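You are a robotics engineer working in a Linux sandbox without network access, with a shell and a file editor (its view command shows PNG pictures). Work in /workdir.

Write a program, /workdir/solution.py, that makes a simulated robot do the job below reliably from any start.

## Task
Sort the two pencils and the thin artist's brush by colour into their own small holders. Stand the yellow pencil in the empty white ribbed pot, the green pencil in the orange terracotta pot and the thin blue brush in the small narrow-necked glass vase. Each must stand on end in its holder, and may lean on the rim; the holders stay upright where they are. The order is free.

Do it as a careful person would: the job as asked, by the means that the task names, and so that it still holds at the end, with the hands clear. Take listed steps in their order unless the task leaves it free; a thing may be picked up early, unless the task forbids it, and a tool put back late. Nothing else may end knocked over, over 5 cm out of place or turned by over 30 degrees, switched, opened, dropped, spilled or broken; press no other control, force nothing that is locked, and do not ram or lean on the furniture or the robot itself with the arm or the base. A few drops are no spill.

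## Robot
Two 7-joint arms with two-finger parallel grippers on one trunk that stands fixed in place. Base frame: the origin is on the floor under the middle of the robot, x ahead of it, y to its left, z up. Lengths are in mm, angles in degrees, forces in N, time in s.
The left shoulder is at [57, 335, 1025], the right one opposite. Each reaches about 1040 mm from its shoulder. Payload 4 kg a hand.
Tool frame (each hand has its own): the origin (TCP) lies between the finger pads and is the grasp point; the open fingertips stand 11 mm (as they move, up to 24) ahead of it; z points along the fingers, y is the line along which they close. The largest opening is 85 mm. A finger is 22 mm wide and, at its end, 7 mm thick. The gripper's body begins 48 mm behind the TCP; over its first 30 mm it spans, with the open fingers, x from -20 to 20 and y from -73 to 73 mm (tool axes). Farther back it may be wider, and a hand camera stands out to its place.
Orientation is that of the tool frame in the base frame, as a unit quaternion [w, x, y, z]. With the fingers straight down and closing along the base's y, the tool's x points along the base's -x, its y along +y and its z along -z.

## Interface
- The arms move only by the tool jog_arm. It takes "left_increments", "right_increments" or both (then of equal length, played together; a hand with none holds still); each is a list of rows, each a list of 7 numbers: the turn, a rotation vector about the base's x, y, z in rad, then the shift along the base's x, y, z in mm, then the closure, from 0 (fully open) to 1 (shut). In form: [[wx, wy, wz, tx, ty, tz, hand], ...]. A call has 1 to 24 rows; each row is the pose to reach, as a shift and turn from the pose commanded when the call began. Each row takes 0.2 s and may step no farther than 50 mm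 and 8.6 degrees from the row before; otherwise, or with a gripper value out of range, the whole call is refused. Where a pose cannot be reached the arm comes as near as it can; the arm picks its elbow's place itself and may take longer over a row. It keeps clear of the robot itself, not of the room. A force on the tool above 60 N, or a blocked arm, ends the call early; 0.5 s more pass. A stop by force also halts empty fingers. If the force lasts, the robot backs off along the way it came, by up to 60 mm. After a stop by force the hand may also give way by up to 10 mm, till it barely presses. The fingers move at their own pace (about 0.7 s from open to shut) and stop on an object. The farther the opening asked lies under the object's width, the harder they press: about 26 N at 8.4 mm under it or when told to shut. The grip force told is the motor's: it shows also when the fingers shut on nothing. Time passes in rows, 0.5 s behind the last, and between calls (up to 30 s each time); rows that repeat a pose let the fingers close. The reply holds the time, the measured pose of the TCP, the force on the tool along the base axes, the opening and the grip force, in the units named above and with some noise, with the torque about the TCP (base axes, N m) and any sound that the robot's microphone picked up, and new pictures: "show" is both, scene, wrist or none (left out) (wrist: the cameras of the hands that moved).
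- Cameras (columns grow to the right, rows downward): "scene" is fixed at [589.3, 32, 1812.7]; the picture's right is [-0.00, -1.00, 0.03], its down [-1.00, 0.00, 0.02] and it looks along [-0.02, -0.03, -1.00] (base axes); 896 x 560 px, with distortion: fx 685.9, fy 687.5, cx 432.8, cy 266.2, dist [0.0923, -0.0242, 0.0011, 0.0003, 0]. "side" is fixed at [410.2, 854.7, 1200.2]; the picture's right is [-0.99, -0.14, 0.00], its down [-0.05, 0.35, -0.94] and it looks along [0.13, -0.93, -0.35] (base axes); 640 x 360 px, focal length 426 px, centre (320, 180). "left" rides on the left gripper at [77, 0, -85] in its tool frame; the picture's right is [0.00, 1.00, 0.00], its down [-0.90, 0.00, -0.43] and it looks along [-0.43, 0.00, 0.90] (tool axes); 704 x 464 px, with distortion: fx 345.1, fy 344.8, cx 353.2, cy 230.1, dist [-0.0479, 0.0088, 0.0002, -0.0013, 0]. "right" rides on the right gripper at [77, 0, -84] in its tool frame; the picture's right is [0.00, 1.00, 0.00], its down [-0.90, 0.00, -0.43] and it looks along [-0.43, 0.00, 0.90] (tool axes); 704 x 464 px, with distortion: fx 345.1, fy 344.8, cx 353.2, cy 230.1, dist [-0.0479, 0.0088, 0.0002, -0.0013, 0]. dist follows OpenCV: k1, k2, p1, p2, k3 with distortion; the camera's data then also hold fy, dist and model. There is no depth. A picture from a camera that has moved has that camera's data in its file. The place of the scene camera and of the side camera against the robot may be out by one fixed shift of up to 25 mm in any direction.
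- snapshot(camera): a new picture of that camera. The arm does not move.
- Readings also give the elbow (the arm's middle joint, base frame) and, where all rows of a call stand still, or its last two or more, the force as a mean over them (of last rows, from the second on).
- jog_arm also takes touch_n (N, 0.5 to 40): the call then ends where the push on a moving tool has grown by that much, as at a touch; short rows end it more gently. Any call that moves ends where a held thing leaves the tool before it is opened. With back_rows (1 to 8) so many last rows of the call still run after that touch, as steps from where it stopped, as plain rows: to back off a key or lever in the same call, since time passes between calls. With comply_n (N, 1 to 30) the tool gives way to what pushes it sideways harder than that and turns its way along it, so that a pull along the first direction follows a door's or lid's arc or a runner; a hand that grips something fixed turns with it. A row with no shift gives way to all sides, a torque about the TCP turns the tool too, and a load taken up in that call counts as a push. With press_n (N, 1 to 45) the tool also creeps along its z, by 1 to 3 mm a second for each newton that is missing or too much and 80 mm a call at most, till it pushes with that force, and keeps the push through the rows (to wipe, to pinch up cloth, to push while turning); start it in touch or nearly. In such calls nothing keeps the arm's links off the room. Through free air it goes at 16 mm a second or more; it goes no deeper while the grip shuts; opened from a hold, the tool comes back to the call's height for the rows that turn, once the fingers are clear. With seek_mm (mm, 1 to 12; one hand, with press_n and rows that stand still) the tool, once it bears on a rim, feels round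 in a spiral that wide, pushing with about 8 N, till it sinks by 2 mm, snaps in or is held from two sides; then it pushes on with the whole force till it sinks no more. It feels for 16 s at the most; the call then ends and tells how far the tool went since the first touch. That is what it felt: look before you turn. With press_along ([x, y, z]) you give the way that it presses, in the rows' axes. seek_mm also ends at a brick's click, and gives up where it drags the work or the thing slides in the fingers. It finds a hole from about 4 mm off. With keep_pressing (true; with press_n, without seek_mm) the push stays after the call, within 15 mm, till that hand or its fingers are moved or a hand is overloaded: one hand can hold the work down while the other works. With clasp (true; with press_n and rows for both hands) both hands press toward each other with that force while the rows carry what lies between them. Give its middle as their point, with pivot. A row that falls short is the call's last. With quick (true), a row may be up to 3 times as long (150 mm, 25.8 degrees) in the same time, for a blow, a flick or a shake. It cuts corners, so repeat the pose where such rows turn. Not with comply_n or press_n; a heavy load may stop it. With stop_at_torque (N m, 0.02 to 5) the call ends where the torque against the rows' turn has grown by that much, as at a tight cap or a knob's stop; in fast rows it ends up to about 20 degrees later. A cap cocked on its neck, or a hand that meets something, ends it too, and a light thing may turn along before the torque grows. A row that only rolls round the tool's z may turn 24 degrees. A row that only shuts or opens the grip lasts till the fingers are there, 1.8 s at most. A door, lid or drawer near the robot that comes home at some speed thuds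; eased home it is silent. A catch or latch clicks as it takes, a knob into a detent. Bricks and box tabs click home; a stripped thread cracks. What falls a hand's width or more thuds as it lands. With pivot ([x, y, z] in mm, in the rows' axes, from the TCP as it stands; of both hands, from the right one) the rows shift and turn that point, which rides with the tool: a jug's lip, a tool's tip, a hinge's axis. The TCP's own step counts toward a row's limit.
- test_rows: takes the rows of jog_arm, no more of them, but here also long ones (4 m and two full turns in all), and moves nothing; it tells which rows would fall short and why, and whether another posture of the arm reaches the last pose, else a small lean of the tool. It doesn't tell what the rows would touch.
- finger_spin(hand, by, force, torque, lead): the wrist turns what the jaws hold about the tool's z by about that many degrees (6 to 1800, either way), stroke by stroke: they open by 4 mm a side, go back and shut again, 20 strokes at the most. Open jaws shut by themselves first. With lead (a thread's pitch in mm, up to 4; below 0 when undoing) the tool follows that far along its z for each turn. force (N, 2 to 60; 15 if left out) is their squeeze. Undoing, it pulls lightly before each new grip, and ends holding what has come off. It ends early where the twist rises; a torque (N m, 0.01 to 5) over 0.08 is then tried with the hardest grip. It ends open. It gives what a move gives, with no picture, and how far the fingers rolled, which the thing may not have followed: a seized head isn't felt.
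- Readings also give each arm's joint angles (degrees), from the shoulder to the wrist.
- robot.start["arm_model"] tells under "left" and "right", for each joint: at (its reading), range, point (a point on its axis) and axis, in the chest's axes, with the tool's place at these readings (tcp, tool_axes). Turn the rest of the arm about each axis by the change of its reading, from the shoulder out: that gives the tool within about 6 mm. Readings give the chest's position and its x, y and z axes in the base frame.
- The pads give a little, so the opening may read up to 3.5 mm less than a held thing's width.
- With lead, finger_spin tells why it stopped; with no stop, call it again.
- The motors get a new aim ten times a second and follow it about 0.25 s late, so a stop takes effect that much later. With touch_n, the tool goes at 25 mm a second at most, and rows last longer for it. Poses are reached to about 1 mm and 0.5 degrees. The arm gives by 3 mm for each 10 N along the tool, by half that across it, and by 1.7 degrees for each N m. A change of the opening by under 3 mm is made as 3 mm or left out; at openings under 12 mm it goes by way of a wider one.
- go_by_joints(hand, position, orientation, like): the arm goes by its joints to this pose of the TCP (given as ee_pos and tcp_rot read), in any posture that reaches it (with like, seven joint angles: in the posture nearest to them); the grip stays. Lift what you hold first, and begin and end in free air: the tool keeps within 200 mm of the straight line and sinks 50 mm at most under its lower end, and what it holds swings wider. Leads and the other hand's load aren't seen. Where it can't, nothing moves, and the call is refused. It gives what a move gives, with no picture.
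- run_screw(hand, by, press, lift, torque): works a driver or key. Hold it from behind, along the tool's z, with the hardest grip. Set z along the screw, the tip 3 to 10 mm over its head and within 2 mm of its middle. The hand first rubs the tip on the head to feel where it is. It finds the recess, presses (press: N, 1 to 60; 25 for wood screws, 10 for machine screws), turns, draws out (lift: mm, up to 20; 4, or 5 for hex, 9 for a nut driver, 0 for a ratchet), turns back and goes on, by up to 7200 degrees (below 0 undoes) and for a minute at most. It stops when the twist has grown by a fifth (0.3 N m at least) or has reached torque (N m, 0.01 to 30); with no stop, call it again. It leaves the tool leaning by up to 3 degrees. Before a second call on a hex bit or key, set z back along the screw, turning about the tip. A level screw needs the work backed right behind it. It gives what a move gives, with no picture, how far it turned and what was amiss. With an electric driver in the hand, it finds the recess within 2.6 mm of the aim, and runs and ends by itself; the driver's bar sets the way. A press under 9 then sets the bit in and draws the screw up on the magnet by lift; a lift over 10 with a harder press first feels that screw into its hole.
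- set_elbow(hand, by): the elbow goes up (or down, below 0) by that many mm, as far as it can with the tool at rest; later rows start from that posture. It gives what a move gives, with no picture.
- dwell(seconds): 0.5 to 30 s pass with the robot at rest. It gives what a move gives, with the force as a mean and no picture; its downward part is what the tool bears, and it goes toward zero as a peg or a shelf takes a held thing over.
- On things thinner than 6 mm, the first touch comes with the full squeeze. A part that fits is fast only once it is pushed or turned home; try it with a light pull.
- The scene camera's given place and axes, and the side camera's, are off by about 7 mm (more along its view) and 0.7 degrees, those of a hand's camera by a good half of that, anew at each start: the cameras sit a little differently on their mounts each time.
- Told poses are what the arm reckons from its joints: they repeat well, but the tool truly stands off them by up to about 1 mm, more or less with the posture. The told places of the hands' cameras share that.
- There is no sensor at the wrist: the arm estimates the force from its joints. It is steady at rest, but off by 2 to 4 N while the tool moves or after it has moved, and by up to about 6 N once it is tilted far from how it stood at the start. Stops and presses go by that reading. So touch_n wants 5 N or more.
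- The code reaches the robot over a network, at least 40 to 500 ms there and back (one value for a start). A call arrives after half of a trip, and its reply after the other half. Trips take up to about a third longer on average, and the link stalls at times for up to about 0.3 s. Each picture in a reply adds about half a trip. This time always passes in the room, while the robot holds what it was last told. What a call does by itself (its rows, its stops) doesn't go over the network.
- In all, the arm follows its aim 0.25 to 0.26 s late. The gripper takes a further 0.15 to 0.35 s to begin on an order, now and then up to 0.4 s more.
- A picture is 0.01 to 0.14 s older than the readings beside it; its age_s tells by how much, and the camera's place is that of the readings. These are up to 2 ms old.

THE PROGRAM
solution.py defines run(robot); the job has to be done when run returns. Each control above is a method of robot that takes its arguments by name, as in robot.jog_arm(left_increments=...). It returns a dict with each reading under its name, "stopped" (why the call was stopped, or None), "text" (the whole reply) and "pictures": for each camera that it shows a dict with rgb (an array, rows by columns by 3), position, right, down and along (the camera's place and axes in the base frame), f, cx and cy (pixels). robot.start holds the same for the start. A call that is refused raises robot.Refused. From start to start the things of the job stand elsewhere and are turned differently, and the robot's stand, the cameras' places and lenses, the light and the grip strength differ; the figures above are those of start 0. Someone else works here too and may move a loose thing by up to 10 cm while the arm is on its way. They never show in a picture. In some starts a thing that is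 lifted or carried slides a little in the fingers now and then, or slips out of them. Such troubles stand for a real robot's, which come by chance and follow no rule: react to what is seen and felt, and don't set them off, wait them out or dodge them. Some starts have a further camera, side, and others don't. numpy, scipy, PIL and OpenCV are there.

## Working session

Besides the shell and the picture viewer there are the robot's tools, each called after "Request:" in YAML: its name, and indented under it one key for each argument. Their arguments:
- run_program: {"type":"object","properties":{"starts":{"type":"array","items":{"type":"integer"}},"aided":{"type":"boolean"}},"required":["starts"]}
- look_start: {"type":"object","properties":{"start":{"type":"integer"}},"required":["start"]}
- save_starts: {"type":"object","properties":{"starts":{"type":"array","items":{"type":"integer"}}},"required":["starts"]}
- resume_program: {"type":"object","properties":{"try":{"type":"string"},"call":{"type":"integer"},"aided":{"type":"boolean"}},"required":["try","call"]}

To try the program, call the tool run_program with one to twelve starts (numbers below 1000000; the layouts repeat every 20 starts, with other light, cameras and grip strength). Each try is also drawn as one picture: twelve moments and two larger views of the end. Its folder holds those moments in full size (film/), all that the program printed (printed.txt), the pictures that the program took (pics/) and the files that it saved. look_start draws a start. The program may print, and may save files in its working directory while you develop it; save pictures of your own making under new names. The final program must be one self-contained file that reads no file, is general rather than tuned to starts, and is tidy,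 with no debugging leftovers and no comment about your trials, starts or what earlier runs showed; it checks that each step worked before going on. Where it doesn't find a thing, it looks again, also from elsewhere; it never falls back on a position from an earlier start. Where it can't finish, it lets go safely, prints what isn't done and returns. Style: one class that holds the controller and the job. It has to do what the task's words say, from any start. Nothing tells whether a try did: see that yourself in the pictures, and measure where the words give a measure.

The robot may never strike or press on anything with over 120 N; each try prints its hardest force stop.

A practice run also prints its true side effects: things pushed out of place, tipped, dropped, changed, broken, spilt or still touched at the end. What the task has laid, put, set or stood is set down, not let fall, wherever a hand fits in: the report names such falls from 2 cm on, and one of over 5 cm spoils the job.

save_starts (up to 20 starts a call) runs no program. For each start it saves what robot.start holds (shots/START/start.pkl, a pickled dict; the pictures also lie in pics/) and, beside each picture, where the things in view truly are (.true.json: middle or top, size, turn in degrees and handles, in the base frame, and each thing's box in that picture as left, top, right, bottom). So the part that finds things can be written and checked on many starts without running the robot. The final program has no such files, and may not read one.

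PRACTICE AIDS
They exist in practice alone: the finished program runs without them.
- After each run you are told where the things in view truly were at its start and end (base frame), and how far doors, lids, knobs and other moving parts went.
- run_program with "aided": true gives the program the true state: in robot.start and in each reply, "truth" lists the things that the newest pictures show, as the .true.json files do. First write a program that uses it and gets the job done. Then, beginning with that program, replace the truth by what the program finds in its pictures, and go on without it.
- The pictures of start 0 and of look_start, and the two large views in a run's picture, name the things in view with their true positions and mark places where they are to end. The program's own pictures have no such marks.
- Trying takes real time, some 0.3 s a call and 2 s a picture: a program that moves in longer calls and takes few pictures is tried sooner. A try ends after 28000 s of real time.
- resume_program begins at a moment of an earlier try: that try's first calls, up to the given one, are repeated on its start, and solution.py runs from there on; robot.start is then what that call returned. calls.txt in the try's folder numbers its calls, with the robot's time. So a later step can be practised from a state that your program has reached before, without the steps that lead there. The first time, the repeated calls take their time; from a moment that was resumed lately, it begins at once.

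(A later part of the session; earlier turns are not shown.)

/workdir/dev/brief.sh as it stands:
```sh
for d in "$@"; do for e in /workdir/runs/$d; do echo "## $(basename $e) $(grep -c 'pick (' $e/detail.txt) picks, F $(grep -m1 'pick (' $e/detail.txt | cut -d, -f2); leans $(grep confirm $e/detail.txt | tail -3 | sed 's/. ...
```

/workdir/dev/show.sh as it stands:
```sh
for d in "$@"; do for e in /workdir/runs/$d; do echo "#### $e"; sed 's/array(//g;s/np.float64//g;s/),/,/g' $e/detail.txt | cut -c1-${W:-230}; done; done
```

```bash
cd /workdir && ls && ls dev && sh dev/brief.sh '013*' && W=170 sh dev/show.sh '013*' | head -200
```

```text
__pycache__
dev
m0.png
m1.png
m2.png
m3.png
m4.png
pics
runs
shots
solution.py
start0
tab.py
v.png
w.png
awkward.py
base.py
brief.sh
build.sh
data.py
dbg.py
ed.py
exp_grip.py
exp_short.py
feas.py
feas2.py
holdview.py
lean.py
lib.py
logs.py
mech.py
mont.py
p1_head.py
p2_cam.py
p3_find.py
p4_ctl.py
p5_job.py
p6_job.py
rimeval.py
show.sh
stub.py
trace.py
vis.py
## 013_start3 5 picks, F  32.5; leans 7 25 3 
 110.6 pick raised the yellow pencil is not where it was seen
 357.4 lower raised the right hand fell short of its goal
## 013_start4 4 picks, F  32.7; leans 42 14 5 
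 279.5 pick raised the green pencil is not where it was seen
 315.6 pick raised the green pencil is not where it was seen
 351.5 pick raised the green pencil is not where it was seen
 478.5 pick raised the green pencil is not where it was seen
#### /workdir/runs/013_start3
survey 64.5 cpu 30 15 {'white ribbed pot': [820.7, 174.5, 852. ], 'terracotta pot': [785.9,  17.5, 857. ], 'glass vase': [ 622.1, -343.4,  909. ])}
 64.5 confirm ('yellow', False)
 64.5 locate_stick ('yellow', '[556.7 293.9 763.8] 109.9 up -0')
 64.5 plan_pick [('l', 0, 20, 1.1, ('l', 0, 10, 1.4, ('l', 0, 30, 2.2, ('l', 0, 0, 3.8)]
 110.6 pick raised the yellow pencil is not where it was seen
setup the yellow pencil is not where it was seen
 129.9 confirm ('yellow', False)
 129.9 locate_stick ('yellow', '[508.1 259.5 763.8] 111.8 up -0')
 129.9 plan_pick [('l', 0, 20, 1.2, ('l', 0, 10, 1.4, ('l', 0, 30, 2.4, ('l', 0, 0, 3.8)]
 149.5 lower (0.4, [1.0, -0.1, 1.5])
 155.2 pick ('left', 32.5, 'w=6.2 tip [-125.3   69.6] ang 70.0 mid [511.  257.2 863. ]')
 162.6 carry ('w=6.2 tip [-125.3   69.6] ang 70.0 mid [825.   34.  972.3]', [0.79, 0.35, -0.51])
 166.1 check_rim [786.2  19.6 857. ]
 166.1 measure_hold (True, 'w=6.2 tip [-126.5   68.8] ang 71.6 mid [825.4  34.7 971.4]', [[824, 34, 974]], 24)
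 167.6 check_rim [786.4  19.6 857. ]
 167.6 measure_hold (True, 'w=6.2 tip [-125.3   68.7] ang 70.3 mid [823.5  35.4 960.6]', [[823, 36, 961]], 25)
 171.2 lower (0.0, [0.7, -1.0, 0.6])
 171.2 check_rim [786.1  19.6 857. ]
 177.4 lower (-0.5, [0.7, -1.5, 2.1])
=========== set up 1
 203.4 confirm ('yellow', False)
 222.3 close_views ([820.7, 174.5, 852. ], [30, 31])
 222.3 confirm ('yellow', False)
 222.3 confirm ('green', False)
 222.3 confirm ('blue', False)
 239.5 close_views ([ 622.1, -343.4,  909. ], [32, 33])
 239.5 confirm ('blue', False)
 255.0 close_views ([815. ,  32.5, 820. ], [34, 35])
 255.0 locate_stick ('yellow', '[829.4  37.3 848.5] 16.4 up 77')
 255.0 plan_fetch (45, [('r', [836.7,  33.9, 917.7], [ 0.6,  0.7, -0.5], 1.7, ('r', [832. ,  32.5, 895.9], [ 0.6,  0.7, -0.5], 1.8)])
 273.8 plan_pick [('r', 0, 20, 1.4, ('r', 0, 10, 1.6, ('l', 0, 20, 1.8, ('l', 0, 10, 2.3)]
 273.8 plan_lay (128, [([546.6, -99.7, 786.3], 2.2, ([546.6, -99.7, 786.3], 2.2)])
 286.8 lower (0.2, [0.0, 0.8, 0.3])
 294.6 fetch ok
 300.7 confirm ('yellow', False)
 300.7 confirm ('green', False)
 300.7 confirm ('blue', False)
 318.6 close_views ([ 622.1, -343.4,  909. ], [39, 40])
 318.6 confirm ('blue', False)
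 318.6 locate_stick ('yellow', '[ 512.7 -156.2  763.8] 59.7 up 0')
 318.6 plan_pick [('r', 0, 20, 1.3, ('r', 0, 10, 1.5, ('l', 0, 20, 1.8, ('l', 0, 10, 2.3)]
 331.1 lower (0.1, [-1.2, -1.5, 0.0])
 336.9 pick ('right', 31.9, 'w=6.2 tip [-125.3   69.6] ang 70.0 mid [ 511.8 -159.6  864.7]')
 343.4 carry ('w=6.2 tip [-125.3   69.6] ang 70.0 mid [786.5 202.1 971. ]', [0.67, 0.66, -0.34])
 346.1 check_rim [821.5 174.6 852. ]
 346.1 measure_hold (True, 'w=6.2 tip [-127.4   68.2] ang 69.6 mid [785.5 199.5 969.9]', [[786, 202, 973]], 44)
 347.7 check_rim [821.6 174.9 852. ]
 347.7 measure_hold (True, 'w=6.2 tip [-127.8   68.8] ang 69.6 mid [789.7 203.2 952.5]', [[791, 206, 957]], 45)
 350.9 lower (0.0, [2.3, 2.3, 1.4])
 350.9 check_rim [821.4 174.9 852. ]
 357.4 lower raised the right hand fell short of its goal
Lining up again: the right hand fell short of its goal.
Trying again: the right hand fell short of its goal.
 363.9 plan_pick [('r', 0, 20, 1.3, ('r', 0, 10, 1.5, ('l', 0, 20, 1.8, ('l', 0, 10, 2.3)]
 363.9 plan_lay (134, [([ 539.6, -110.9,  786.3], 2.2, ([ 539.6, -110.9,  786.3], 2.2)])
 379.8 lower (0.3, [-1.4, 0.2, 1.2])
 393.7 confirm ('yellow', False)
 393.7 confirm ('green', False)
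 393.7 confirm ('blue', False)
 411.8 close_views ([ 622.1, -343.4,  909. ], [50, 51])
 411.8 confirm ('blue', False)
 411.8 locate_stick ('yellow', '[ 515.2 -155.7  763.8] 60.3 up 0')
 411.8 plan_pick [('r', 0, 20, 1.3, ('r', 0, 10, 1.5, ('l', 0, 20, 1.8, ('l', 0, 10, 2.3)]
 424.3 lower (-0.2, [-0.2, -1.5, 0.5])
 430.2 pick ('right', 32.6, 'w=7.4 tip [-125.3   69.6] ang 70.0 mid [ 514.7 -159.4  863.6]')
 436.7 carry ('w=7.4 tip [-125.3   69.6] ang 70.0 mid [787.5 203.  971.2]', [0.67, 0.66, -0.34])
 439.6 check_rim [821.9 174.8 852. ]
 439.6 measure_hold (True, 'w=7.4 tip [-128.3   67.7] ang 70.1 mid [786.3 200.5 969.1]', [[787, 203, 973]], 55)
 441.2 check_rim [821.4 174.1 852. ]
 441.2 measure_hold (True, 'w=7.4 tip [-127.4   68. ] ang 69.8 mid [789.7 203.8 953.9]', [[791, 206, 957]], 56)
 444.6 lower (0.0, [2.3, 2.9, -1.0])
 444.6 check_rim [820.5 173.6 852. ]
 451.2 lower (-3.2, [3.6, 2.8, 0.0])
 470.5 confirm ('yellow', ([788.9, 205.5, 851.8], 7))
 470.5 confirm ('green', False)
 470.5 confirm ('blue', False)
 488.6 close_views ([ 622.1, -343.4,  909. ], [61, 62])
 488.6 confirm ('blue', False)
 488.6 locate_stick ('green', '[543.6  61.7 763.8] -131.5 up -0')
 488.6 plan_pick [('l', 0, 20, 1.1, ('l', 0, 10, 1.3, ('r', 0, 20, 2.0, ('r', 0, 10, 2.1)]
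 501.5 lower (0.7, [0.6, -0.4, -0.1])
 507.3 pick ('left', 32.9, 'w=7.4 tip [-125.3   69.6] ang 70.0 mid [544.2  63.1 864.2]')
 514.1 carry ('w=7.4 tip [-125.3   69.6] ang 70.0 mid [788.7 -22.7 975.5]', [0.75, -0.48, -0.46])
 517.4 check_rim [786.7  19.4 857. ]
 517.4 measure_hold (True, 'w=7.4 tip [-127.3   69.7] ang 70.8 mid [789.8 -22.3 974.3]', [[789, -24, 978]], 66)
 518.8 check_rim [786.8  19.6 857. ]
 518.8 measure_hold (True, 'w=7.4 tip [-127.4   69.8] ang 70.9 mid [793.7 -23.  958.6]', [[793, -24, 963]], 67)
 522.2 lower (0.0, [2.1, -0.5, -1.2])
 522.2 check_rim [787.1  19.3 857. ]
 528.7 lower (-3.5, [1.1, -1.2, 0.8])
 548.4 confirm ('yellow', ([788.9, 205.5, 851.8], 7))
 548.4 confirm ('green', ([793. ,  -9. , 834.2], 38))
 548.4 confirm ('blue', False)
 565.8 close_views ([ 622.1, -343.4,  909. ], [72, 73])
 565.8 confirm ('blue', False)
 581.9 close_views ([540., 230., 820.], [74, 75])
 599.0 close_views ([ 540., -230.,  820.], [76, 77])
 621.0 close_views ([780., 130., 820.], [78, 79])
 621.0 locate_stick ('blue', '[654.5  30.8 766. ] 74.3 up 0')
 621.0 plan_fetch (8, [('r', [634.9, -38.6, 784.1], [ 0.,  0., -1.], 4.9, ('r', [634.9, -38.6, 784.1], [ 0.,  0., -1.], 4.9)])
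 641.3 plan_pick [('r', 0, 20, 2.9, ('r', 0, 10, 3.3, ('r', 0, 30, 3.6, ('l', 0, 10, 3.6)]
 641.3 plan_lay (177, [([ 547.3, -102.5,  784. ], 1.2, ([ 547.3, -102.5,  784. ], 1.2)])
 651.1 lower (0.5, [-0.8, 0.9, 0.9])
 659.1 fetch ok
 664.6 confirm ('yellow', ([793.6, 209.8, 851.9], 6))
 664.6 confirm ('green', ([793. ,  -9. , 834.2], 38))
 664.6 confirm ('blue', False)
 664.6 locate_stick ('blue', '[510.  -36.8 764.6] 120.0 up -0')
 664.6 plan_pick [('r', 0, 20, 2.9, ('r', 0, 10, 3.3, ('r', 0, 30, 3.6, ('l', 0, 10, 3.6)]
 678.3 lower (-0.2, [1.4, -0.8, -0.5])
 684.0 pick ('right', 33.3, 'w=8.2 tip [-147.2   76.7] ang 70.0 mid [512.  -42.6 864.8]')
 691.6 carry ('w=8.2 tip [-147.2   76.7] ang 70.0 mid [ 623.1 -342.2 1051.3]', [0.29, 0.89, -0.34])
 700.3 check_rim [ 622.2 -346.   909. ]
 700.3 measure_hold (True, 'w=8.2 tip [-143.8   77.1] ang 68.8 mid [ 622.9 -343.1 1054.4]', [[623, -343, 1056]], 86)
 701.7 check_rim [ 622.4 -345.9  909. ]
 701.7 measure_hold (True, 'w=8.2 tip [-143.8   77. ] ang 68.8 mid [ 622.2 -346.5 1036.8]', [[622, -346, 1038]], 87)
 705.1 lower (0.0, [1.0, 1.2, 0.2])
 705.1 check_rim [ 622.1 -345.9  909. ]
 713.0 lower (-0.8, [0.9, 2.7, 0.8])
 732.0 confirm ('yellow', ([788.9, 205.5, 851.8], 7))
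 732.0 confirm ('green', ([795.3, -21.4, 845.1], 25))
 732.0 confirm ('blue', ([ 621.1, -341.9,  883.8], 3))
#### /workdir/runs/013_start4
survey 67.8 cpu 30 15 {'white ribbed pot': [729.7,  47.3, 852. ], 'terracotta pot': [ 730.2, -100.8,  857. ], 'glass vase': [ 455. , -372.3,  909. ])}
 67.8 confirm ('yellow', False)
 67.8 locate_stick ('yellow', '[441.6 178.9 763.8] 44.5 up 0')
 67.8 plan_pick [('l', 0, 20, 0.6, ('l', 0, 10, 1.0, ('l', 0, 30, 1.9, ('l', 0, 0, 3.3)]
 118.2 lower (0.3, [-2.1, 0.1, 1.3])
 125.0 pick ('left', 32.7, 'w=7.6 tip [-125.3   69.6] ang 70.0 mid [477.1 175.7 864.3]')
 154.7 confirm ('blue', False)
 173.4 close_views ([ 455. , -372.3,  909. ], [22, 23])
 173.4 confirm ('blue', False)
 191.0 close_views ([540., 230., 820.], [24, 25])
 210.3 close_views ([ 540., -230.,  820.], [26, 27])
 210.3 locate_stick ('blue', '[ 490.9 -174.6  764.6] 125.8 up -0')
 210.3 plan_pick [('r', 0, 20, 3.3, ('r', 0, 10, 3.5, ('l', 0, 20, 3.7, ('r', 0, 30, 3.9)]
 223.8 lower (-0.0, [1.0, 0.2, 1.7])
 230.2 pick ('right', 33.1, 'w=8.0 tip [-147.2   76.7] ang 70.0 mid [ 494.6 -181.2  864.9]')
=========== set up 0
 250.6 confirm ('yellow', ([728.1,  71.3, 828.7], 43))
 250.6 confirm ('green', False)
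 250.6 confirm ('blue', False)
 271.5 close_views ([ 455. , -372.3,  909. ], [34, 35])
 271.5 confirm ('blue', False)
 271.5 locate_stick ('green', '[489.1  19.2 763.8] 153.4 up -0')
 271.5 plan_pick [('r', 0, 20, 1.0, ('r', 0, 10, 1.3, ('l', 0, 20, 1.6, ('l', 0, 10, 1.8)]
 279.5 pick raised the green pencil is not where it was seen
Trying again: the green pencil is not where it was seen.
 287.2 confirm ('yellow', ([727.3,  74.4, 830.7], 41))
 287.2 confirm ('green', False)
 287.2 confirm ('blue', False)
 307.7 close_views ([ 455. , -372.3,  909. ], [40, 41])
 307.7 confirm ('blue', False)
 307.7 locate_stick ('green', '[489.   19.2 763.8] 153.4 up -0')
 307.7 plan_pick [('r', 0, 20, 1.0, ('r', 0, 10, 1.3, ('l', 0, 20, 1.6, ('l', 0, 10, 1.8)]
 315.6 pick raised the green pencil is not where it was seen
Trying again: the green pencil is not where it was seen.
 323.2 confirm ('yellow', ([728.1,  71.3, 828.7], 43))
 323.2 confirm ('green', False)
 323.2 confirm ('blue', False)
 343.5 close_views ([ 455. , -372.3,  909. ], [46, 47])
 343.5 confirm ('blue', False)
 343.5 locate_stick ('green', '[489.1  19.2 763.8] 153.4 up -0')
 343.5 plan_pick [('r', 0, 20, 1.0, ('r', 0, 10, 1.3, ('l', 0, 20, 1.6, ('l', 0, 10, 1.8)]
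 351.5 pick raised the green pencil is not where it was seen
Trying again: the green pencil is not where it was seen.
 359.2 confirm ('yellow', ([728.1,  71.3, 828.7], 43))
 359.2 confirm ('green', False)
 359.2 confirm ('blue', False)
 379.9 close_views ([ 455. , -372.3,  909. ], [52, 53])
 379.9 confirm ('blue', False)
 397.5 close_views ([615. , -67.1, 820. ], [54, 55])
 397.5 locate_stick ('blue', '[ 627.6 -126.8  764.6] 111.4 up -0')
 397.5 plan_pick [('r', 0, 20, 3.8, ('l', 0, 20, 3.9, ('r', 0, 30, 4.1, ('r', 0, 10, 4.9)]
 411.0 lower (0.1, [-0.8, 0.0, 0.7])
 417.2 pick ('right', 32.5, 'w=8.0 tip [-147.2   76.7] ang 70.0 mid [ 629.5 -133.4  864.7]')
 426.5 carry ('w=8.0 tip [-147.2   76.7] ang 70.0 mid [ 456.  -371.4 1051.1]', [0.29, 0.89, -0.34])
 435.3 check_rim [ 453.5 -371.4  909. ]
 435.3 measure_hold (True, 'w=8.0 tip [-143.9   76.7] ang 69.3 mid [ 456.2 -371.6 1054.3]', [[455, -370, 1056]], 59)
 437.0 check_rim [ 454.1 -371.8  909. ]
 437.0 measure_hold (True, 'w=8.0 tip [-143.7   77.2] ang 69.1 mid [ 453.  -371.  1036.3]', [[452, -370, 1039]], 60)
 440.9 lower (0.0, [-1.0, 1.1, 3.0])
 440.9 check_rim [ 454.  -371.7  909. ]
 449.3 lower (-1.9, [-0.3, 0.9, 3.2])
 468.7 confirm ('yellow', ([728.1,  71.3, 828.7], 43))
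 468.7 confirm ('green', False)
 468.7 confirm ('blue', ([ 454.9, -374.4,  882.9], 8))
 468.7 locate_stick ('green', '[489.1  19.2 763.8] 153.4 up -0')
 468.7 plan_pick [('r', 0, 20, 1.0, ('r', 0, 10, 1.3, ('l', 0, 20, 1.6, ('l', 0, 10, 1.8)]
 478.5 pick raised the green pencil is not where it was seen
Trying again: the green pencil is not where it was seen.
 486.1 confirm ('yellow', ([729.3,  73.6, 829.6], 42))
 486.1 confirm ('green', False)
 486.1 confirm ('blue', ([ 454.1, -375.7,  883.3], 6))
 486.1 locate_stick ('green', '[489.1  19.3 763.8] 153.4 up -0')
 486.1 plan_fetch (88, [('r', [476.8,  25.4, 786.3], [-0.3,  0.2, -0.9], 0.3, ('l', [476.8,  25.4, 786.3], [-0.3,  0.2, -0.9], 0.3)])
 509.4 plan_pick [('r', 0, 20, 1.0, ('l', 0, 20, 1.2, ('r', 0, 10, 1.2, ('r', 0, 30, 2.0)]
 509.4 plan_lay (250, [([475.1, -96.1, 786.3], 0.2, ([475.1, -96.1, 786.3], 0.2)])
 519.1 lower (0.4, [-0.3, 0.8, 1.1])
```

```bash
cd /workdir && wc -l dev/p*.py && cat dev/p1_head.py dev/p2_cam.py
```

```text
  187 dev/p1_head.py
  168 dev/p2_cam.py
  251 dev/p3_find.py
  286 dev/p4_ctl.py
  146 dev/p5_job.py
  354 dev/p6_job.py
 1392 total
"""Stand two pencils and an artist's brush in their holders.

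The three cameras are calibrated against each other on the grain of the table, and stereo
pairs from the hands give a map of the clutter. One hand pinches a stick near its upper end
and turns it upright over the holder; the other hand's camera measures how the stick sits in
the fingers and where the mouth is, while the stick is lowered and set down.

Lengths are in mm and angles in degrees, in the base frame unless said otherwise.
"""
import contextlib
import itertools
from types import SimpleNamespace as Record

import cv2
import numpy as np
from scipy import ndimage
from scipy.optimize import least_squares
from scipy.spatial.transform import Rotation

TABLE = 760.0
UP = np.array([0.0, 0.0, 1.0])
SIDE = {"left": 1, "right": -1}
OTHER = {"left": "right", "right": "left"}
CAMERAS = ("left", "right", "scene")
FULL_OPENING = 85.0
FINGERTIP = 24.0
PAD_HALF = 11.0
CAMERA_AT = np.array([77.0, 0.0, -85.0])
PINCH_AT = np.array([0.0, 0.0, 19.0])
PINCH = 24.0
FETCH = 30.0
RELEASE = 40.0
HOVER = 100.0
ATTEMPTS = 9
SEARCH_PLACES = [(540, 230), (540, -230), (780, 130), (780, -180), (960, 0)]
CELL = 8.0
ROOM_CORNER = np.array([200.0, -1000.0, 720.0])
ROOM_CELLS = (160, 250, 100)

# Holders: heights of rim and floor; radii of the rim's ridge, of the mouth and of the floor;
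# the outline as stacked cylinders (radius, top); how well a stick must be lined up (play); and
# the lean and the foot's offset from the middle with which it comes to rest against the rim.
WHITE_POT = dict(name="white ribbed pot", tint="grey", rim=852.0, floor=765.5, ring=51.0, mouth=49.0,
                 base=42.0, outline=[(56, 853)], play=3.0, lean=9.5, offset=28.0)
CLAY_POT = dict(name="terracotta pot", tint="clay", rim=857.0, floor=766.0, ring=56.0, mouth=51.0,
                base=35.0, outline=[(59, 858)], play=3.0, lean=10.5, offset=27.0)
VASE = dict(name="glass vase", tint=None, rim=909.0, floor=772.0, ring=10.8, mouth=8.0,
            base=24.0, outline=[(35, 815), (24, 845), (13, 910)], play=1.3, lean=0.0, offset=0.0)

# Sticks: whole length, the painted part and the place of the grip, all measured from the
# blunt end (the eraser, or the tail of the handle).
PENCIL = dict(length=174.0, paint=(24.0, 160.0), radius=3.8, grip=140.0, reversible=True)
BRUSH = dict(length=224.0, paint=(0.0, 164.5), radius=4.6, grip=163.0, reversible=False)
JOBS = [(dict(PENCIL, name="yellow pencil", tint="yellow"), WHITE_POT),
        (dict(PENCIL, name="green pencil", tint="green"), CLAY_POT),
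        (dict(BRUSH, name="blue brush", tint="blue"), VASE)]


# ---------------------------------------------------------------------------- geometry

def unit(v):
    v = np.asarray(v, float)
    return v / np.maximum(np.linalg.norm(v, axis=-1, keepdims=True), 1e-9)


def turn(axis, degrees):
    """Rotation matrices about one axis, for one angle or an array of them."""
    x, y, z = unit(axis)
    k = np.array([[0, -z, y], [z, 0, -x], [-y, x, 0]])
    a = np.radians(degrees)[..., None, None]
    return np.eye(3) + np.sin(a) * k + (1 - np.cos(a)) * (k @ k)


def heading(degrees):
    a = np.radians(degrees)
    return np.array([np.cos(a), np.sin(a), 0.0])


def bearing(v):
    return np.degrees(np.arctan2(v[..., 1], v[..., 0]))


def wrap(degrees):
    return (degrees + 180) % 360 - 180


def angle_between(a, b):
    return float(np.degrees(np.arccos(np.clip(unit(a) @ unit(b), -1, 1))))


def hand_axes(yaw, pitch):
    """Tool axes with the camera's side toward yaw and the fingers raised from straight down
    toward that side by pitch."""
    return turn(UP, yaw) @ turn([0, -1, 0], pitch) @ np.diag([1.0, -1.0, -1.0])


def hand_spheres(opening):
    """Spheres (x, y, z, radius) in the tool frame that cover the hand; the fingers come first."""
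    fingers = [(0, s * (opening / 2 + 6), z, 12) for s in (1, -1) for z in (12, -4, -20)]
    links = [(0, s * y, z, 18) for s in (1, -1)
             for y, z in ((34 + opening / 4, -48), (52 + opening / 12, -70), (26, -85))]
    rest = [(0, 0, -62, 22), (0, 0, -125, 41), (-40, 0, -106, 29), (79, 0, -105, 22),
            (52, 0, -120, 14), (56, 24, -157, 27), (56, -24, -157, 27), (0, 0, -175, 43),
            (0, 0, -215, 43), (0, 0, -255, 47), (0, 0, -310, 68)]
    return np.array(fingers + links + rest, float)


def grid(origin, across, down, columns, rows):
    return (np.asarray(origin, float) + np.arange(rows)[:, None, None] * np.asarray(down, float)
            + np.arange(columns)[None, :, None] * np.asarray(across, float))


def level_grid(corner, size, z, step):
    """Points of a level rectangle: rows run along x, columns along y."""
    return grid((corner[0], corner[1], z), (0, step, 0), (step, 0, 0),
                int(size[1] / step) + 1, int(size[0] / step) + 1)


# ---------------------------------------------------------------------------- kinematics

def make_arm(model, chest, chest_axes):
    arm = Record(at=np.array(model["at"]), limits=np.array(model["range"]),
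                 points=chest + np.array(model["point"]) @ chest_axes,
                 axes=np.array(model["axis"]) @ chest_axes,
                 tcp=chest + np.array(model["tcp"]) @ chest_axes,
                 tool=Rotation.from_matrix((np.array(model["tool_axes"]) @ chest_axes).T).as_matrix())
    tcp, arm.upright_tool, points, axes = forward(arm, np.zeros(7))
    arm.signs = np.sign(axes[:, 1] + axes[:, 2])
    arm.shoulder = np.array([points[0, 0], points[0, 1], points[1, 2]])
    arm.lengths = np.diff([points[1, 2], points[3, 2], points[5, 2], tcp[2]])
    return arm


def forward(arm, q):
    """Tool position and axes, and each joint's point and axis, for joint angles (..., 7)."""
    rot = np.broadcast_to(np.eye(3), q.shape[:-1] + (3, 3))
    shift = np.zeros(q.shape[:-1] + (3,))
    points, axes = [], []
    for i in range(7):
        points.append(rot @ arm.points[i] + shift)
        axes.append(rot @ arm.axes[i])
        rot = rot @ turn(arm.axes[i], q[..., i] - arm.at[i])
        shift = points[-1] - rot @ arm.points[i]
    return rot @ arm.tcp + shift, rot @ arm.tool, np.stack(points, -2), np.stack(axes, -2)


def postures(arm, p, rot):
    """Joint angles (n, k, 7), elbows (n, k, 3) and costs (n, k) of k postures for n poses.

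    The small side offsets of the links are left out. The cost is infinite out of reach, and
    grows near the joints' ends, near full stretch and as the elbow swings away from the top."""
    upper, fore, hand = arm.lengths
    swivel, back, flip = (a.ravel() for a in np.meshgrid(np.arange(-60, 61, 15), (0, 1), (0, 1)))
    line = (p - hand * rot[:, :, 2] - arm.shoulder)[:, None]
    span = np.linalg.norm(line, axis=-1, keepdims=True)
    way = line / span
    along = (span ** 2 + upper ** 2 - fore ** 2) / (2 * span)
    top = unit(UP - way * way[..., 2:])
    a = np.radians(swivel)[:, None]
    elbow = way * along + np.sqrt(np.maximum(upper ** 2 - along ** 2, 0)) * (
        top * np.cos(a) + np.cross(way, top) * np.sin(a))
    frame, q = np.eye(3), []
    for link, other_way in ((elbow, back), (line - elbow, 0), (rot[:, None, :, 2], flip)):
        local = (unit(link)[..., None, :] @ frame)[..., 0, :]
        q.append(wrap(bearing(local) + 180 * other_way))
        q.append(np.degrees(np.arccos(np.clip(local[..., 2], -1, 1))) * (1 - 2 * other_way))
        frame = frame @ turn(UP, q[-2]) @ turn([0, 1, 0], q[-1])
    rest = np.swapaxes(frame, -1, -2) @ (rot @ arm.upright_tool.T)[:, None]
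    q = np.stack(q + [bearing(rest[..., 0])], -1) * arm.signs
    margin = np.minimum(q - arm.limits[:, 0], arm.limits[:, 1] - q)
    cost = ((np.maximum(22 - margin, 0) / 10) ** 2).sum(-1) + (swivel / 50) ** 2
    cost += (q[..., 2] / 120) ** 2 + (q[..., 0] / 150) ** 2 + (q[..., 4] / 200) ** 2
    spare = upper + fore - span[..., 0]
    cost += (np.maximum(45 - spare, 0) / 20) ** 2
    cost[(margin.min(-1) < 4) | (along[..., 0] > upper) | (spare < 8)] = np.inf
    return q, arm.shoulder + elbow, cost


def arm_spheres(arm, p, rot, elbow, opening):
    """Centres (..., s, 3) and radii (s) of spheres that cover the hand and the arm."""
    hand = hand_spheres(opening)
    centres = p[..., None, :] + hand[:, :3] @ np.swapaxes(rot, -1, -2)
    wrist, elbow = centres[..., -1:, :], elbow[..., None, :]
    t = np.array([0.25, 0.5, 0.75, 1.0])[:, None]
    links = [wrist + t * (elbow - wrist), elbow + t * (arm.shoulder - elbow)]
    return (np.concatenate([centres] + links, -2),
            np.r_[hand[:, 3], 52, 52, 58, 72, 62, 58, 58, 70])


# ---------------------------------------------------------------------------- cameras

def make_view(picture, camera):
    axes = np.column_stack([picture["right"], picture["down"], picture["along"]])
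    view = Record(camera=camera, rgb=np.ascontiguousarray(picture["rgb"], dtype=np.uint8),
                  told_position=np.array(picture["position"], float),
                  told_axes=Rotation.from_matrix(axes).as_matrix(),
                  focal=np.array([picture["f"], picture.get("fy", picture["f"])]),
                  centre=np.array([picture["cx"], picture["cy"]]),
                  dist=np.array(picture.get("dist", np.zeros(5)), float))
    view.clear = np.zeros(view.rgb.shape[:2], np.uint8)
    view.clear[2:-2, 2:-2] = 255
    if camera != "scene":
        finger = np.array([(95, 30), (165, 30), (235, 110), (400, 150), (400, 260), (0, 260),
                           (0, 205), (125, 205), (95, 120)])
        for side in (1, -1):
            cv2.fillPoly(view.clear, [(finger * (side, 1) + view.centre).astype(np.int32)], 0)
    mount(view, np.zeros(6))
    return view


def mount(view, error):
    """Correct the camera's told place by a shift and a turn in its own axes."""
    view.position = view.told_position + view.told_axes @ error[:3]
    view.axes = view.told_axes @ Rotation.from_rotvec(np.radians(error[3:6])).as_matrix()


def project(view, points):
    local = (np.asarray(points, float) - view.position) @ view.axes
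    depth = np.maximum(local[..., 2], 1e-3)
    x, y = local[..., 0] / depth, local[..., 1] / depth
    outside = x * x + y * y > 2.2
    r2 = np.minimum(x * x + y * y, 2.2)
    k1, k2, p1, p2, k3 = view.dist
    gain = 1 + r2 * (k1 + r2 * (k2 + r2 * k3))
    pixels = np.stack([x * gain + 2 * p1 * x * y + p2 * (r2 + 2 * x * x),
                       y * gain + 2 * p2 * x * y + p1 * (r2 + 2 * y * y)], -1)
    return np.where(outside[..., None], -1e4, pixels * view.focal + view.centre)


def sample(view, points, image):
    """The image's values at a grid of points in the room, and where the camera sees them."""
    pixels = project(view, points).astype(np.float32)
    values = cv2.remap(image, pixels, None, cv2.INTER_LINEAR, borderMode=cv2.BORDER_REPLICATE)
    return values, cv2.remap(view.clear, pixels, None, cv2.INTER_NEAREST) > 0


def footprint(view, points):
    """Length on a level plane that one pixel covers at these points."""
    sight = view.position - points
    return (sight ** 2).sum(-1) / np.maximum(sight[..., 2], 1) / view.focal[0]


def log_grey(view):
    return np.log(cv2.cvtColor(view.rgb, cv2.COLOR_RGB2GRAY).astype(np.float32) + 12)


def grain_map(view, points):
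    grey, seen = sample(view, points, log_grey(view))
    grain = cv2.GaussianBlur(grey, (0, 0), 1) - cv2.GaussianBlur(grey, (0, 0), 5)
    return np.clip(grain, -0.08, 0.08), seen & (footprint(view, points) < 3.6)


def match_grain(first, second, reach, spacing, half=20):
    """Cells of the first map, and how far off (in cells) the second shows the same grain."""
    both = cv2.erode((first[1] & second[1]).astype(np.uint8), np.ones((2 * half + 13,) * 2, np.uint8))
    wide = half + reach
    cells, offsets = [], []
    for r in range(wide, both.shape[0] - wide, spacing):
        for c in range(wide, both.shape[1] - wide, spacing):
            if not both[r, c]:
                continue
            score = cv2.matchTemplate(second[0][r - wide:r + wide + 1, c - wide:c + wide + 1],
                                      first[0][r - half:r + half + 1, c - half:c + half + 1],
                                      cv2.TM_CCOEFF_NORMED)
            peak = find_peak(score, sharpness=0.006)
            if peak is not None and score.max() > 0.6:
                cells.append((r, c))
                offsets.append(peak - reach)
    return np.array(cells), np.array(offsets)


def find_peak(score, sharpness=0.0):
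    """Row and column of a map's highest point, between cells; None if blunt or at the edge."""
    r, c = np.unravel_index(np.argmax(score), score.shape)
    if not (0 < r < score.shape[0] - 1 and 0 < c < score.shape[1] - 1):
        return None
    n = score[r - 1:r + 2, c - 1:c + 2].astype(float)
    slope = np.array([n[2, 1] - n[0, 1], n[1, 2] - n[1, 0]]) / 2
    mixed = (n[2, 2] + n[0, 0] - n[0, 2] - n[2, 0]) / 4
    bend = np.array([[n[2, 1] + n[0, 1] - 2 * n[1, 1], mixed],
                     [mixed, n[1, 2] + n[1, 0] - 2 * n[1, 1]]])
    if np.linalg.eigvalsh(bend)[1] >= -sharpness:
        return None
    return np.array([r, c]) - np.clip(np.linalg.solve(bend, slope), -1, 1)


def calibrate(views):
    """Mounting errors of the cameras that make all views agree on the table's grain, and the
    typical disagreement that is left."""
    step = 1.25
    points = level_grid((300, -700), (850, 1400), TABLE, step)
    spread = np.array([3, 3, 3, 0.4, 0.4, 0.4] * 2 + [15, 15, 15, 0.8, 0.8, 0.8])
    errors, pairs = np.zeros(18), []

    def apply(errors):
        for view in views:
            mount(view, errors.reshape(3, 6)[CAMERAS.index(view.camera)])

    def hit(view, rays):
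        rays = rays @ view.axes.T
        return view.position[:2] + rays[:, :2] * (TABLE - view.position[2]) / rays[:, 2:]

    def gaps(errors):
        apply(errors)
        return [hit(a, rays_a) - hit(b, rays_b) for a, rays_a, b, rays_b in pairs]

    for reach, spacing, scales in ((40, 48, (20, 8, 3, 1.5)), (5, 30, (1.5, 1.0))):
        apply(errors)
        maps, pairs = [grain_map(view, points) for view in views], []
        for i, a in enumerate(views):
            for j, b in enumerate(views[:i]):
                cells, offsets = match_grain(maps[i], maps[j], reach, spacing)
                if len(cells) >= 6:
                    here = points[cells[:, 0], cells[:, 1]]
                    there = here + np.pad(offsets * step, ((0, 0), (0, 1)))
                    pairs.append((a, (here - a.position) @ a.axes, b, (there - b.position) @ b.axes))
        if len(pairs) < 6:
            return errors.reshape(3, 6), np.inf
        for scale in scales:
            weights = [1 / (1 + (g ** 2).sum(1, keepdims=True) / scale ** 2) for g in gaps(errors)]
            weights = [w * min(1, np.sqrt(8 / (w ** 2).sum())) for w in weights]
            errors = least_squares(
                lambda e: np.concatenate([(g * w).ravel() for g, w in zip(gaps(e), weights)]
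                                         + [e / spread]), errors, method="lm").x
    return errors.reshape(3, 6), np.median(np.linalg.norm(np.vstack(gaps(errors)), axis=1))


def stereo_points(a, b):
    """Points of the room from two pictures taken side by side."""
    if (b.position - a.position) @ a.axes[:, 0] < 0:
        a, b = b, a
    base, focal, widest = np.linalg.norm(b.position - a.position), a.focal[0], 96
    across = unit(b.position - a.position)
    down = unit(np.cross(a.axes[:, 2], across))
    rows, columns = a.clear.shape
    rays = grid(np.cross(across, down) - (across * (columns / 2 + widest) + down * rows / 2) / focal,
                across / focal, down / focal, columns + 2 * widest, rows)
    images, seen = zip(*(sample(v, v.position + 500 * rays,
                                cv2.GaussianBlur(np.uint8(np.sqrt(v.rgb * 255.0)), (0, 0), 0.7))
                         for v in (a, b)))
    seen = [ndimage.minimum_filter(s, 9) for s in seen]
    matcher = cv2.StereoSGBM_create(0, widest, 7, P1=600, P2=2400, disp12MaxDiff=1,
                                    uniquenessRatio=12, speckleWindowSize=120, speckleRange=1,
                                    mode=cv2.STEREO_SGBM_MODE_HH)
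    shift = matcher.compute(*images) / 16.0
    mirrored = matcher.compute(*(np.ascontiguousarray(i[:, ::-1]) for i in images[::-1]))[:, ::-1] / 16.0
    r, c = np.indices(shift.shape)
    c = np.clip(np.round(c - shift).astype(int), 0, c.max())
    good = (shift > 8) & seen[0] & seen[1][r, c] & (np.abs(mirrored[r, c] - shift) < 1)
    shift, rays = shift[good], rays[good]
    excess = shift - focal * base * rays[:, 2] / (TABLE - a.position[2])
    if (np.abs(excess) < 2).sum() > 2000:
        bias = np.median(excess[np.abs(excess) < 2])
        shift -= np.median(excess[np.abs(excess - bias) < 0.6])
    return a.position + rays * (focal * base / shift)[:, None]
```

```bash
cd /workdir && cat dev/p3_find.py
```

```text
# ---------------------------------------------------------------------------- finding things

def tint_map(view, tint):
    """Per pixel, how strongly it shows a colour: about 0.2 on the paint, 0 or less on wood."""
    r, g, b = np.moveaxis(cv2.GaussianBlur(view.rgb, (0, 0), 0.6) * np.float32(view.gain), -1, 0)
    excess = {"yellow": lambda: np.minimum(2 * g - r - b, 2.5 * (r - b) - 2 * (g - b)),
              "green": lambda: g - np.maximum(r, b),
              "blue": lambda: b - np.maximum(r, g),
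              "clay": lambda: r + b - 2 * g - 2 * np.maximum(b - 0.8 * g, 0),
              "grey": lambda: 0.7 * (np.minimum(r, np.minimum(g, b)) * 1.8 - np.maximum(r, np.maximum(g, b))),
              "wood": lambda: np.minimum(r - g, g - b),
              "pale": lambda: b - g}[tint]()
    return excess / (r + g + b + 30)


def strongest_line(image, points, view, length, through=None):
    """The straight run of thin colour that best fills a length: its middle and direction."""
    values, seen = sample(view, points, image)
    across, down = points[0, 1] - points[0, 0], points[1, 0] - points[0, 0]
    step = np.linalg.norm(across)
    disc = cv2.getStructuringElement(cv2.MORPH_ELLIPSE, (int(8 / step) * 2 + 1,) * 2)
    thin = np.minimum(cv2.morphologyEx(values, cv2.MORPH_TOPHAT, disc), values + 0.02)
    r, c = np.nonzero((thin > 0.055) & seen)
    if len(r) * step ** 2 < 100:
        return None
    found, best = None, 0
    for a in np.radians(np.arange(0, 180, 1.5)):
        way = unit(across) * np.cos(a) + unit(down) * np.sin(a)
        side = unit(down) * np.cos(a) - unit(across) * np.sin(a)
        u, v = points[r, c] @ way, points[r, c] @ side
        u0, v0 = u.min() - length, v.min() - 8
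        counts = np.zeros((int((v.max() - v0) / 2) + 5, int((u.max() + length - u0) / 6) + 1), np.float32)
        np.add.at(counts, (((v - v0) / 2).astype(int), ((u - u0) / 6).astype(int)), step ** 2)
        cover = cv2.blur(np.sqrt(np.minimum(cv2.blur(counts, (1, 3)) / 12, 1).clip(0)), (int(length / 12) * 2 + 1, 1))
        if through is not None:
            cover[np.abs(v0 + 2 * np.arange(len(cover)) - through @ side) > 25] = 0
        i, j = np.unravel_index(cover.argmax(), cover.shape)
        if cover[i, j] > best:
            best, normal = cover[i, j], np.cross(way, side)
            found = (way * (u0 + 6 * j + 3) + side * (v0 + 2 * i + 1)
                     + normal * (points[0, 0] @ normal), way)
    return found


def trace_paint(view, stick, points, through=None):
    """The painted part of a stick on the plane of a grid of points.

    Gives its two ends, whether each is seen to end there, and its width along the way."""
    image = tint_map(view, stick["tint"])
    length = stick["paint"][1] - stick["paint"][0]
    line = strongest_line(image, points, view, length, through)
    if line is None:
        return None
    middle, way = line
    normal = unit(np.cross(points[0, 1] - points[0, 0], points[1, 0] - points[0, 0]))
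    along, across = np.arange(-length, length), np.arange(-13, 13.1, 0.5)
    for _ in range(3):
        side = np.cross(normal, way)
        strip = middle + along[:, None, None] * way + across[:, None] * side
        values, seen = sample(view, strip, image)
        values = cv2.blur(values, (1, 3))
        flanks = np.maximum(values[:, :7].mean(1), values[:, -7:].mean(1))
        core = values[:, 16:-16].max(1)
        seen = seen[:, 20:-20].all(1)
        strength = np.minimum(core - flanks, core + 0.03) * seen
        level = np.percentile(strength[np.abs(along) < length / 2], 75)
        painted = strength > max(0.4 * level, 0.035)
        runs, count = ndimage.label(ndimage.binary_closing(painted, np.ones(11)) | painted)
        if not count:
            return None
        run = runs == 1 + np.bincount(runs[painted]).argmax() - 1
        used = run & painted
        if used.sum() < 40:
            return None
        body = np.maximum(values - ((core + np.maximum(flanks, -0.1)) / 2)[:, None], 0)[:, 8:-8]
        centres = body @ across[8:-8] / (body.sum(1) + 1e-6)
        weights = np.ones(used.sum())
        for _ in range(4):
            slope, offset = np.polyfit(along[used], centres[used], 1, w=weights)
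            weights = 1 / np.hypot(1, (centres[used] - offset - slope * along[used]) / 0.4)
        first, last = np.nonzero(run)[0][[0, -1]]
        ends = middle + along[[first, last], None] * (way + slope * side) + offset * side
        middle, way = ends.mean(0), unit(way + slope * side)
    plain = seen & (flanks < 0.4 * level)
    return Record(ends=ends, length=np.linalg.norm(ends[1] - ends[0]), level=level,
                  cover=used.sum() / run.sum(), widths=(body[run] > 0).sum(1) / 2,
                  closed=[first > 8 and plain[first - 8:first].all(),
                          last < len(along) - 9 and plain[last:last + 9].all()])


def find_lying(view, stick, near=None):
    """A stick lying on the table and seen whole: its blunt end and the way to its other end."""
    z = TABLE + stick["radius"]
    points = (level_grid((280, -650), (800, 1300), z, 1.5) if near is None
              else level_grid(near[:2] - 190, (380, 380), z, 1.0))
    paint = trace_paint(view, stick, points)
    start, stop = stick["paint"]
    if paint is None or paint.cover < 0.8 or abs(paint.length - (stop - start)) > 14:
        return None
    way = unit(paint.ends[1] - paint.ends[0])
    flanks = np.linspace(*paint.ends, 30) + np.array([[[10]], [[-10]]]) * np.cross(UP, way)
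    if (sample(view, flanks, tint_map(view, "wood"))[0] > 0.03).mean(1).min() < 0.4:
        return None
    if stick["reversible"]:
        beyond = np.arange(3, 21)[:, None] * way
        pale = sample(view, np.array([paint.ends[0] - beyond, paint.ends[1] + beyond]),
                      tint_map(view, "pale"))[0].mean(1)
        way *= 1 if pale[0] > pale[1] else -1
        blunt = paint.ends.mean(0) - way * (start + stop) / 2
    else:
        third = len(paint.widths) // 3
        forwards = paint.widths[:third].mean() < paint.widths[-third:].mean()
        way *= 1 if forwards else -1
        blunt = paint.ends[int(forwards)] - way * stop
    middle = blunt + way * stick["length"] / 2
    return Record(blunt=blunt, way=way, middle=middle, flat=True, blur=float(footprint(view, middle)))


def find_agreed(views, stick):
    """A lying stick on which two views agree, as the sharpest of them shows it; or None."""
    found = [lying for lying in (find_lying(view, stick) for view in views) if lying is not None]
    agreed = [a for a in found if any(
        b is not a and np.linalg.norm(a.middle - b.middle) < 10 and angle_between(a.way, b.way) < 5 for b in found)]
    return min(agreed, default=None, key=lambda lying: lying.blur)


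def thin_colour(view, stick, near):
    """Per pixel, from 0 to 1, how clearly it shows a thin line of the stick's colour."""
    size = int(view.focal[0] * 9 / np.linalg.norm(near - view.position)) * 2 + 3
    image = tint_map(view, stick["tint"])
    thin = np.minimum(cv2.morphologyEx(image, cv2.MORPH_TOPHAT, np.ones((size, size))), image + 0.03)
    return np.clip(cv2.GaussianBlur(cv2.dilate(thin, np.ones((3, 3))), (0, 0), 1) / 0.08, 0, 1)


def find_propped(views, stick, near):
    """A stick in any position, by the points of the room that three views show in its colour.

    Its upper end is taken for the point, and a hidden part is supposed to lie below."""
    points = np.vstack([level_grid(near[:2] - 210, (420, 420), z, 3) for z in np.arange(3, 200, 3) + TABLE])
    votes = sum(np.multiply(*sample(view, points, thin_colour(view, stick, near))) for view in views)
    cloud = points[votes > max(2.6, 0.8 * votes.max())]
    if len(cloud) < 20:
        return None
    best, inliers = 9, None
    for a, b in cloud[np.random.default_rng(0).integers(len(cloud), size=(500, 2))]:
        if 25 < np.linalg.norm(b - a) < 170:
            cells = ((cloud - (a + b) / 2) @ unit(b - a)) // 5
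            aside = np.linalg.norm(np.cross(cloud - a, unit(b - a)), axis=1) + 100 * (np.abs(cells) > 30)
            thin = np.setdiff1d(cells[aside < 4], cells[(aside > 12) & (aside < 22)])
            if len(thin) > best:
                best, inliers = len(thin), cloud[(aside < 8) & np.isin(cells, thin)]
    if inliers is None:
        return None
    centre = inliers.mean(0)
    way = np.linalg.svd(inliers - centre, full_matrices=False)[2][0]
    way *= np.copysign(1, way[2])
    blunt = centre + way * (np.percentile((inliers - centre) @ way, 98) - stick["paint"][1])
    return Record(blunt=blunt, way=way, middle=blunt + way * stick["length"] / 2, flat=False)


def rim_map(view, holder, points):
    """For each point of a level grid, how well the holder's rim shows round it (up to 1), and
    what share of that rim is in view."""
    step = np.linalg.norm(points[0, 1] - points[0, 0])
    gap = 2.8 if holder["tint"] is None else 4.5
    pad = int((holder["ring"] + gap) / step) + 2
    rows, columns = points.shape[:2]
    wide = grid(points[0, 0] - (pad * step, pad * step, 0), (0, step, 0), (step, 0, 0),
                columns + 2 * pad, rows + 2 * pad)
    grey, seen = sample(view, wide, log_grey(view))
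    seen = np.float32(seen & (footprint(view, wide) < 1.2 * gap))

    def moved(image, radius, way):
        shift = np.float32([[1, 0, pad + radius * way[1] / step], [0, 1, pad + radius * way[0] / step]])
        return cv2.warpAffine(image, shift, (columns, rows), flags=cv2.INTER_LINEAR | cv2.WARP_INVERSE_MAP)

    if holder["tint"] is not None:
        tinted = np.clip(sample(view, wide, tint_map(view, holder["tint"]))[0] / 0.08, 0, 1)
    total, share, colour = (np.zeros((rows, columns), np.float32) for _ in range(3))
    for way in map(heading, range(0, 360, 12)):
        inner, on, outer = (moved(grey, holder["ring"] + d, way) for d in (-gap, 0, gap))
        here = moved(seen, holder["ring"], way)
        if holder["tint"] is None:
            total += here * np.tanh(np.maximum(np.minimum(inner, outer) - on, -0.03) / 0.2)
        else:
            colour_step = moved(tinted, holder["ring"], way) - moved(tinted, holder["ring"] + gap, way)
            outside = np.maximum(np.tanh((on - outer) / 0.15), 1.5 * colour_step - 0.5)
            total += here * (np.tanh((on - inner) / 0.15) + outside) / 2
            colour += here * moved(tinted, 0.8 * holder["ring"], way)
        share += here
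    score = total / np.maximum(share, 20)
    if holder["tint"] is not None:
        score *= np.clip(2.5 * colour / np.maximum(share, 1) - 1, 0, 1)
    return score, share / 30


def find_rim(views, holder, near=None, reach=130):
    """The middle of the holder's rim as the views agree on it, or None."""
    step = 1.0 if holder["tint"] is None else 2.0
    points = (level_grid((300, -700), (850, 1300), holder["rim"], step) if near is None
              else level_grid(near[:2] - reach, (2 * reach,) * 2, holder["rim"], step))
    votes = np.zeros(points.shape[:2], np.float32)
    for view in views:
        score, share = rim_map(view, holder, points)
        votes += (cv2.dilate(score, np.ones((3, 3))) - 0.2) * (share > 0.6)
    centre = points[np.unravel_index(votes.argmax(), votes.shape)]
    points = level_grid(centre[:2] - 6, (12, 12), holder["rim"], 0.5)
    information, weighted, scores = np.zeros((2, 2)), np.zeros(2), []
    for view in views:
        score, share = rim_map(view, holder, points)
        peak = find_peak(score)
        if peak is None or score.max() < 0.4 or share.mean() < 0.6:
            continue
        sight = centre - view.position
        way = unit(sight)
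        weight = (np.eye(3) - np.outer(way, way))[:2, :2] * score.max() / (1 + (sight @ sight) / 300 ** 2)
        information += weight
        weighted += weight @ (points[0, 0, :2] + 0.5 * peak)
        scores.append(float(score.max()))
    if not scores:
        return None
    return Record(centre=np.r_[np.linalg.solve(information, weighted), holder["rim"]],
                  best=max(scores), count=len(scores))


def find_standing(views, stick, holder, rim):
    """Foot and top of the stick if two views show it standing in the holder, else None."""
    slack = holder["mouth"] - stick["radius"]
    feet = level_grid(-np.full(2, holder["base"]), (2 * holder["base"],) * 2, 0, holder["base"] / 7)
    feet = feet[np.linalg.norm(feet, axis=-1) <= holder["base"]] + (rim[0], rim[1], holder["floor"])
    rests = rim + slack * np.array([heading(a) for a in np.arange(0, 360, 4 if slack > 10 else 45)])
    ways = unit(rests[None] - feet[:, None]).reshape(-1, 3)
    feet = np.repeat(feet, len(rests), axis=0)
    start, stop = stick["paint"]
    along = np.linspace(start + 4, stop - 12, 24) if stick["reversible"] else np.linspace(70, stop - 4, 24)
    points = feet[:, None] + along[:, None] * ways[:, None]
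    scores = []
    for view in views:
        values, seen = sample(view, points, thin_colour(view, stick, rim))
        if holder["tint"] is not None:
            sight = view.position - points
            crossing = points + sight * ((rim[2] - points[..., 2]) / sight[..., 2])[..., None]
            seen &= (points[..., 2] > rim[2]) | (np.linalg.norm(crossing - rim, axis=-1) < holder["mouth"])
        scores.append((values * seen).sum(1) / (seen.sum(1) + 1.5))
    scores = np.sort(scores, axis=0)[::-1]
    best = (scores[1] + 0.3 * scores.sum(0)).argmax()
    if scores[1, best] < 0.6:
        return None
    return feet[best], feet[best] + stick["length"] * ways[best]
```

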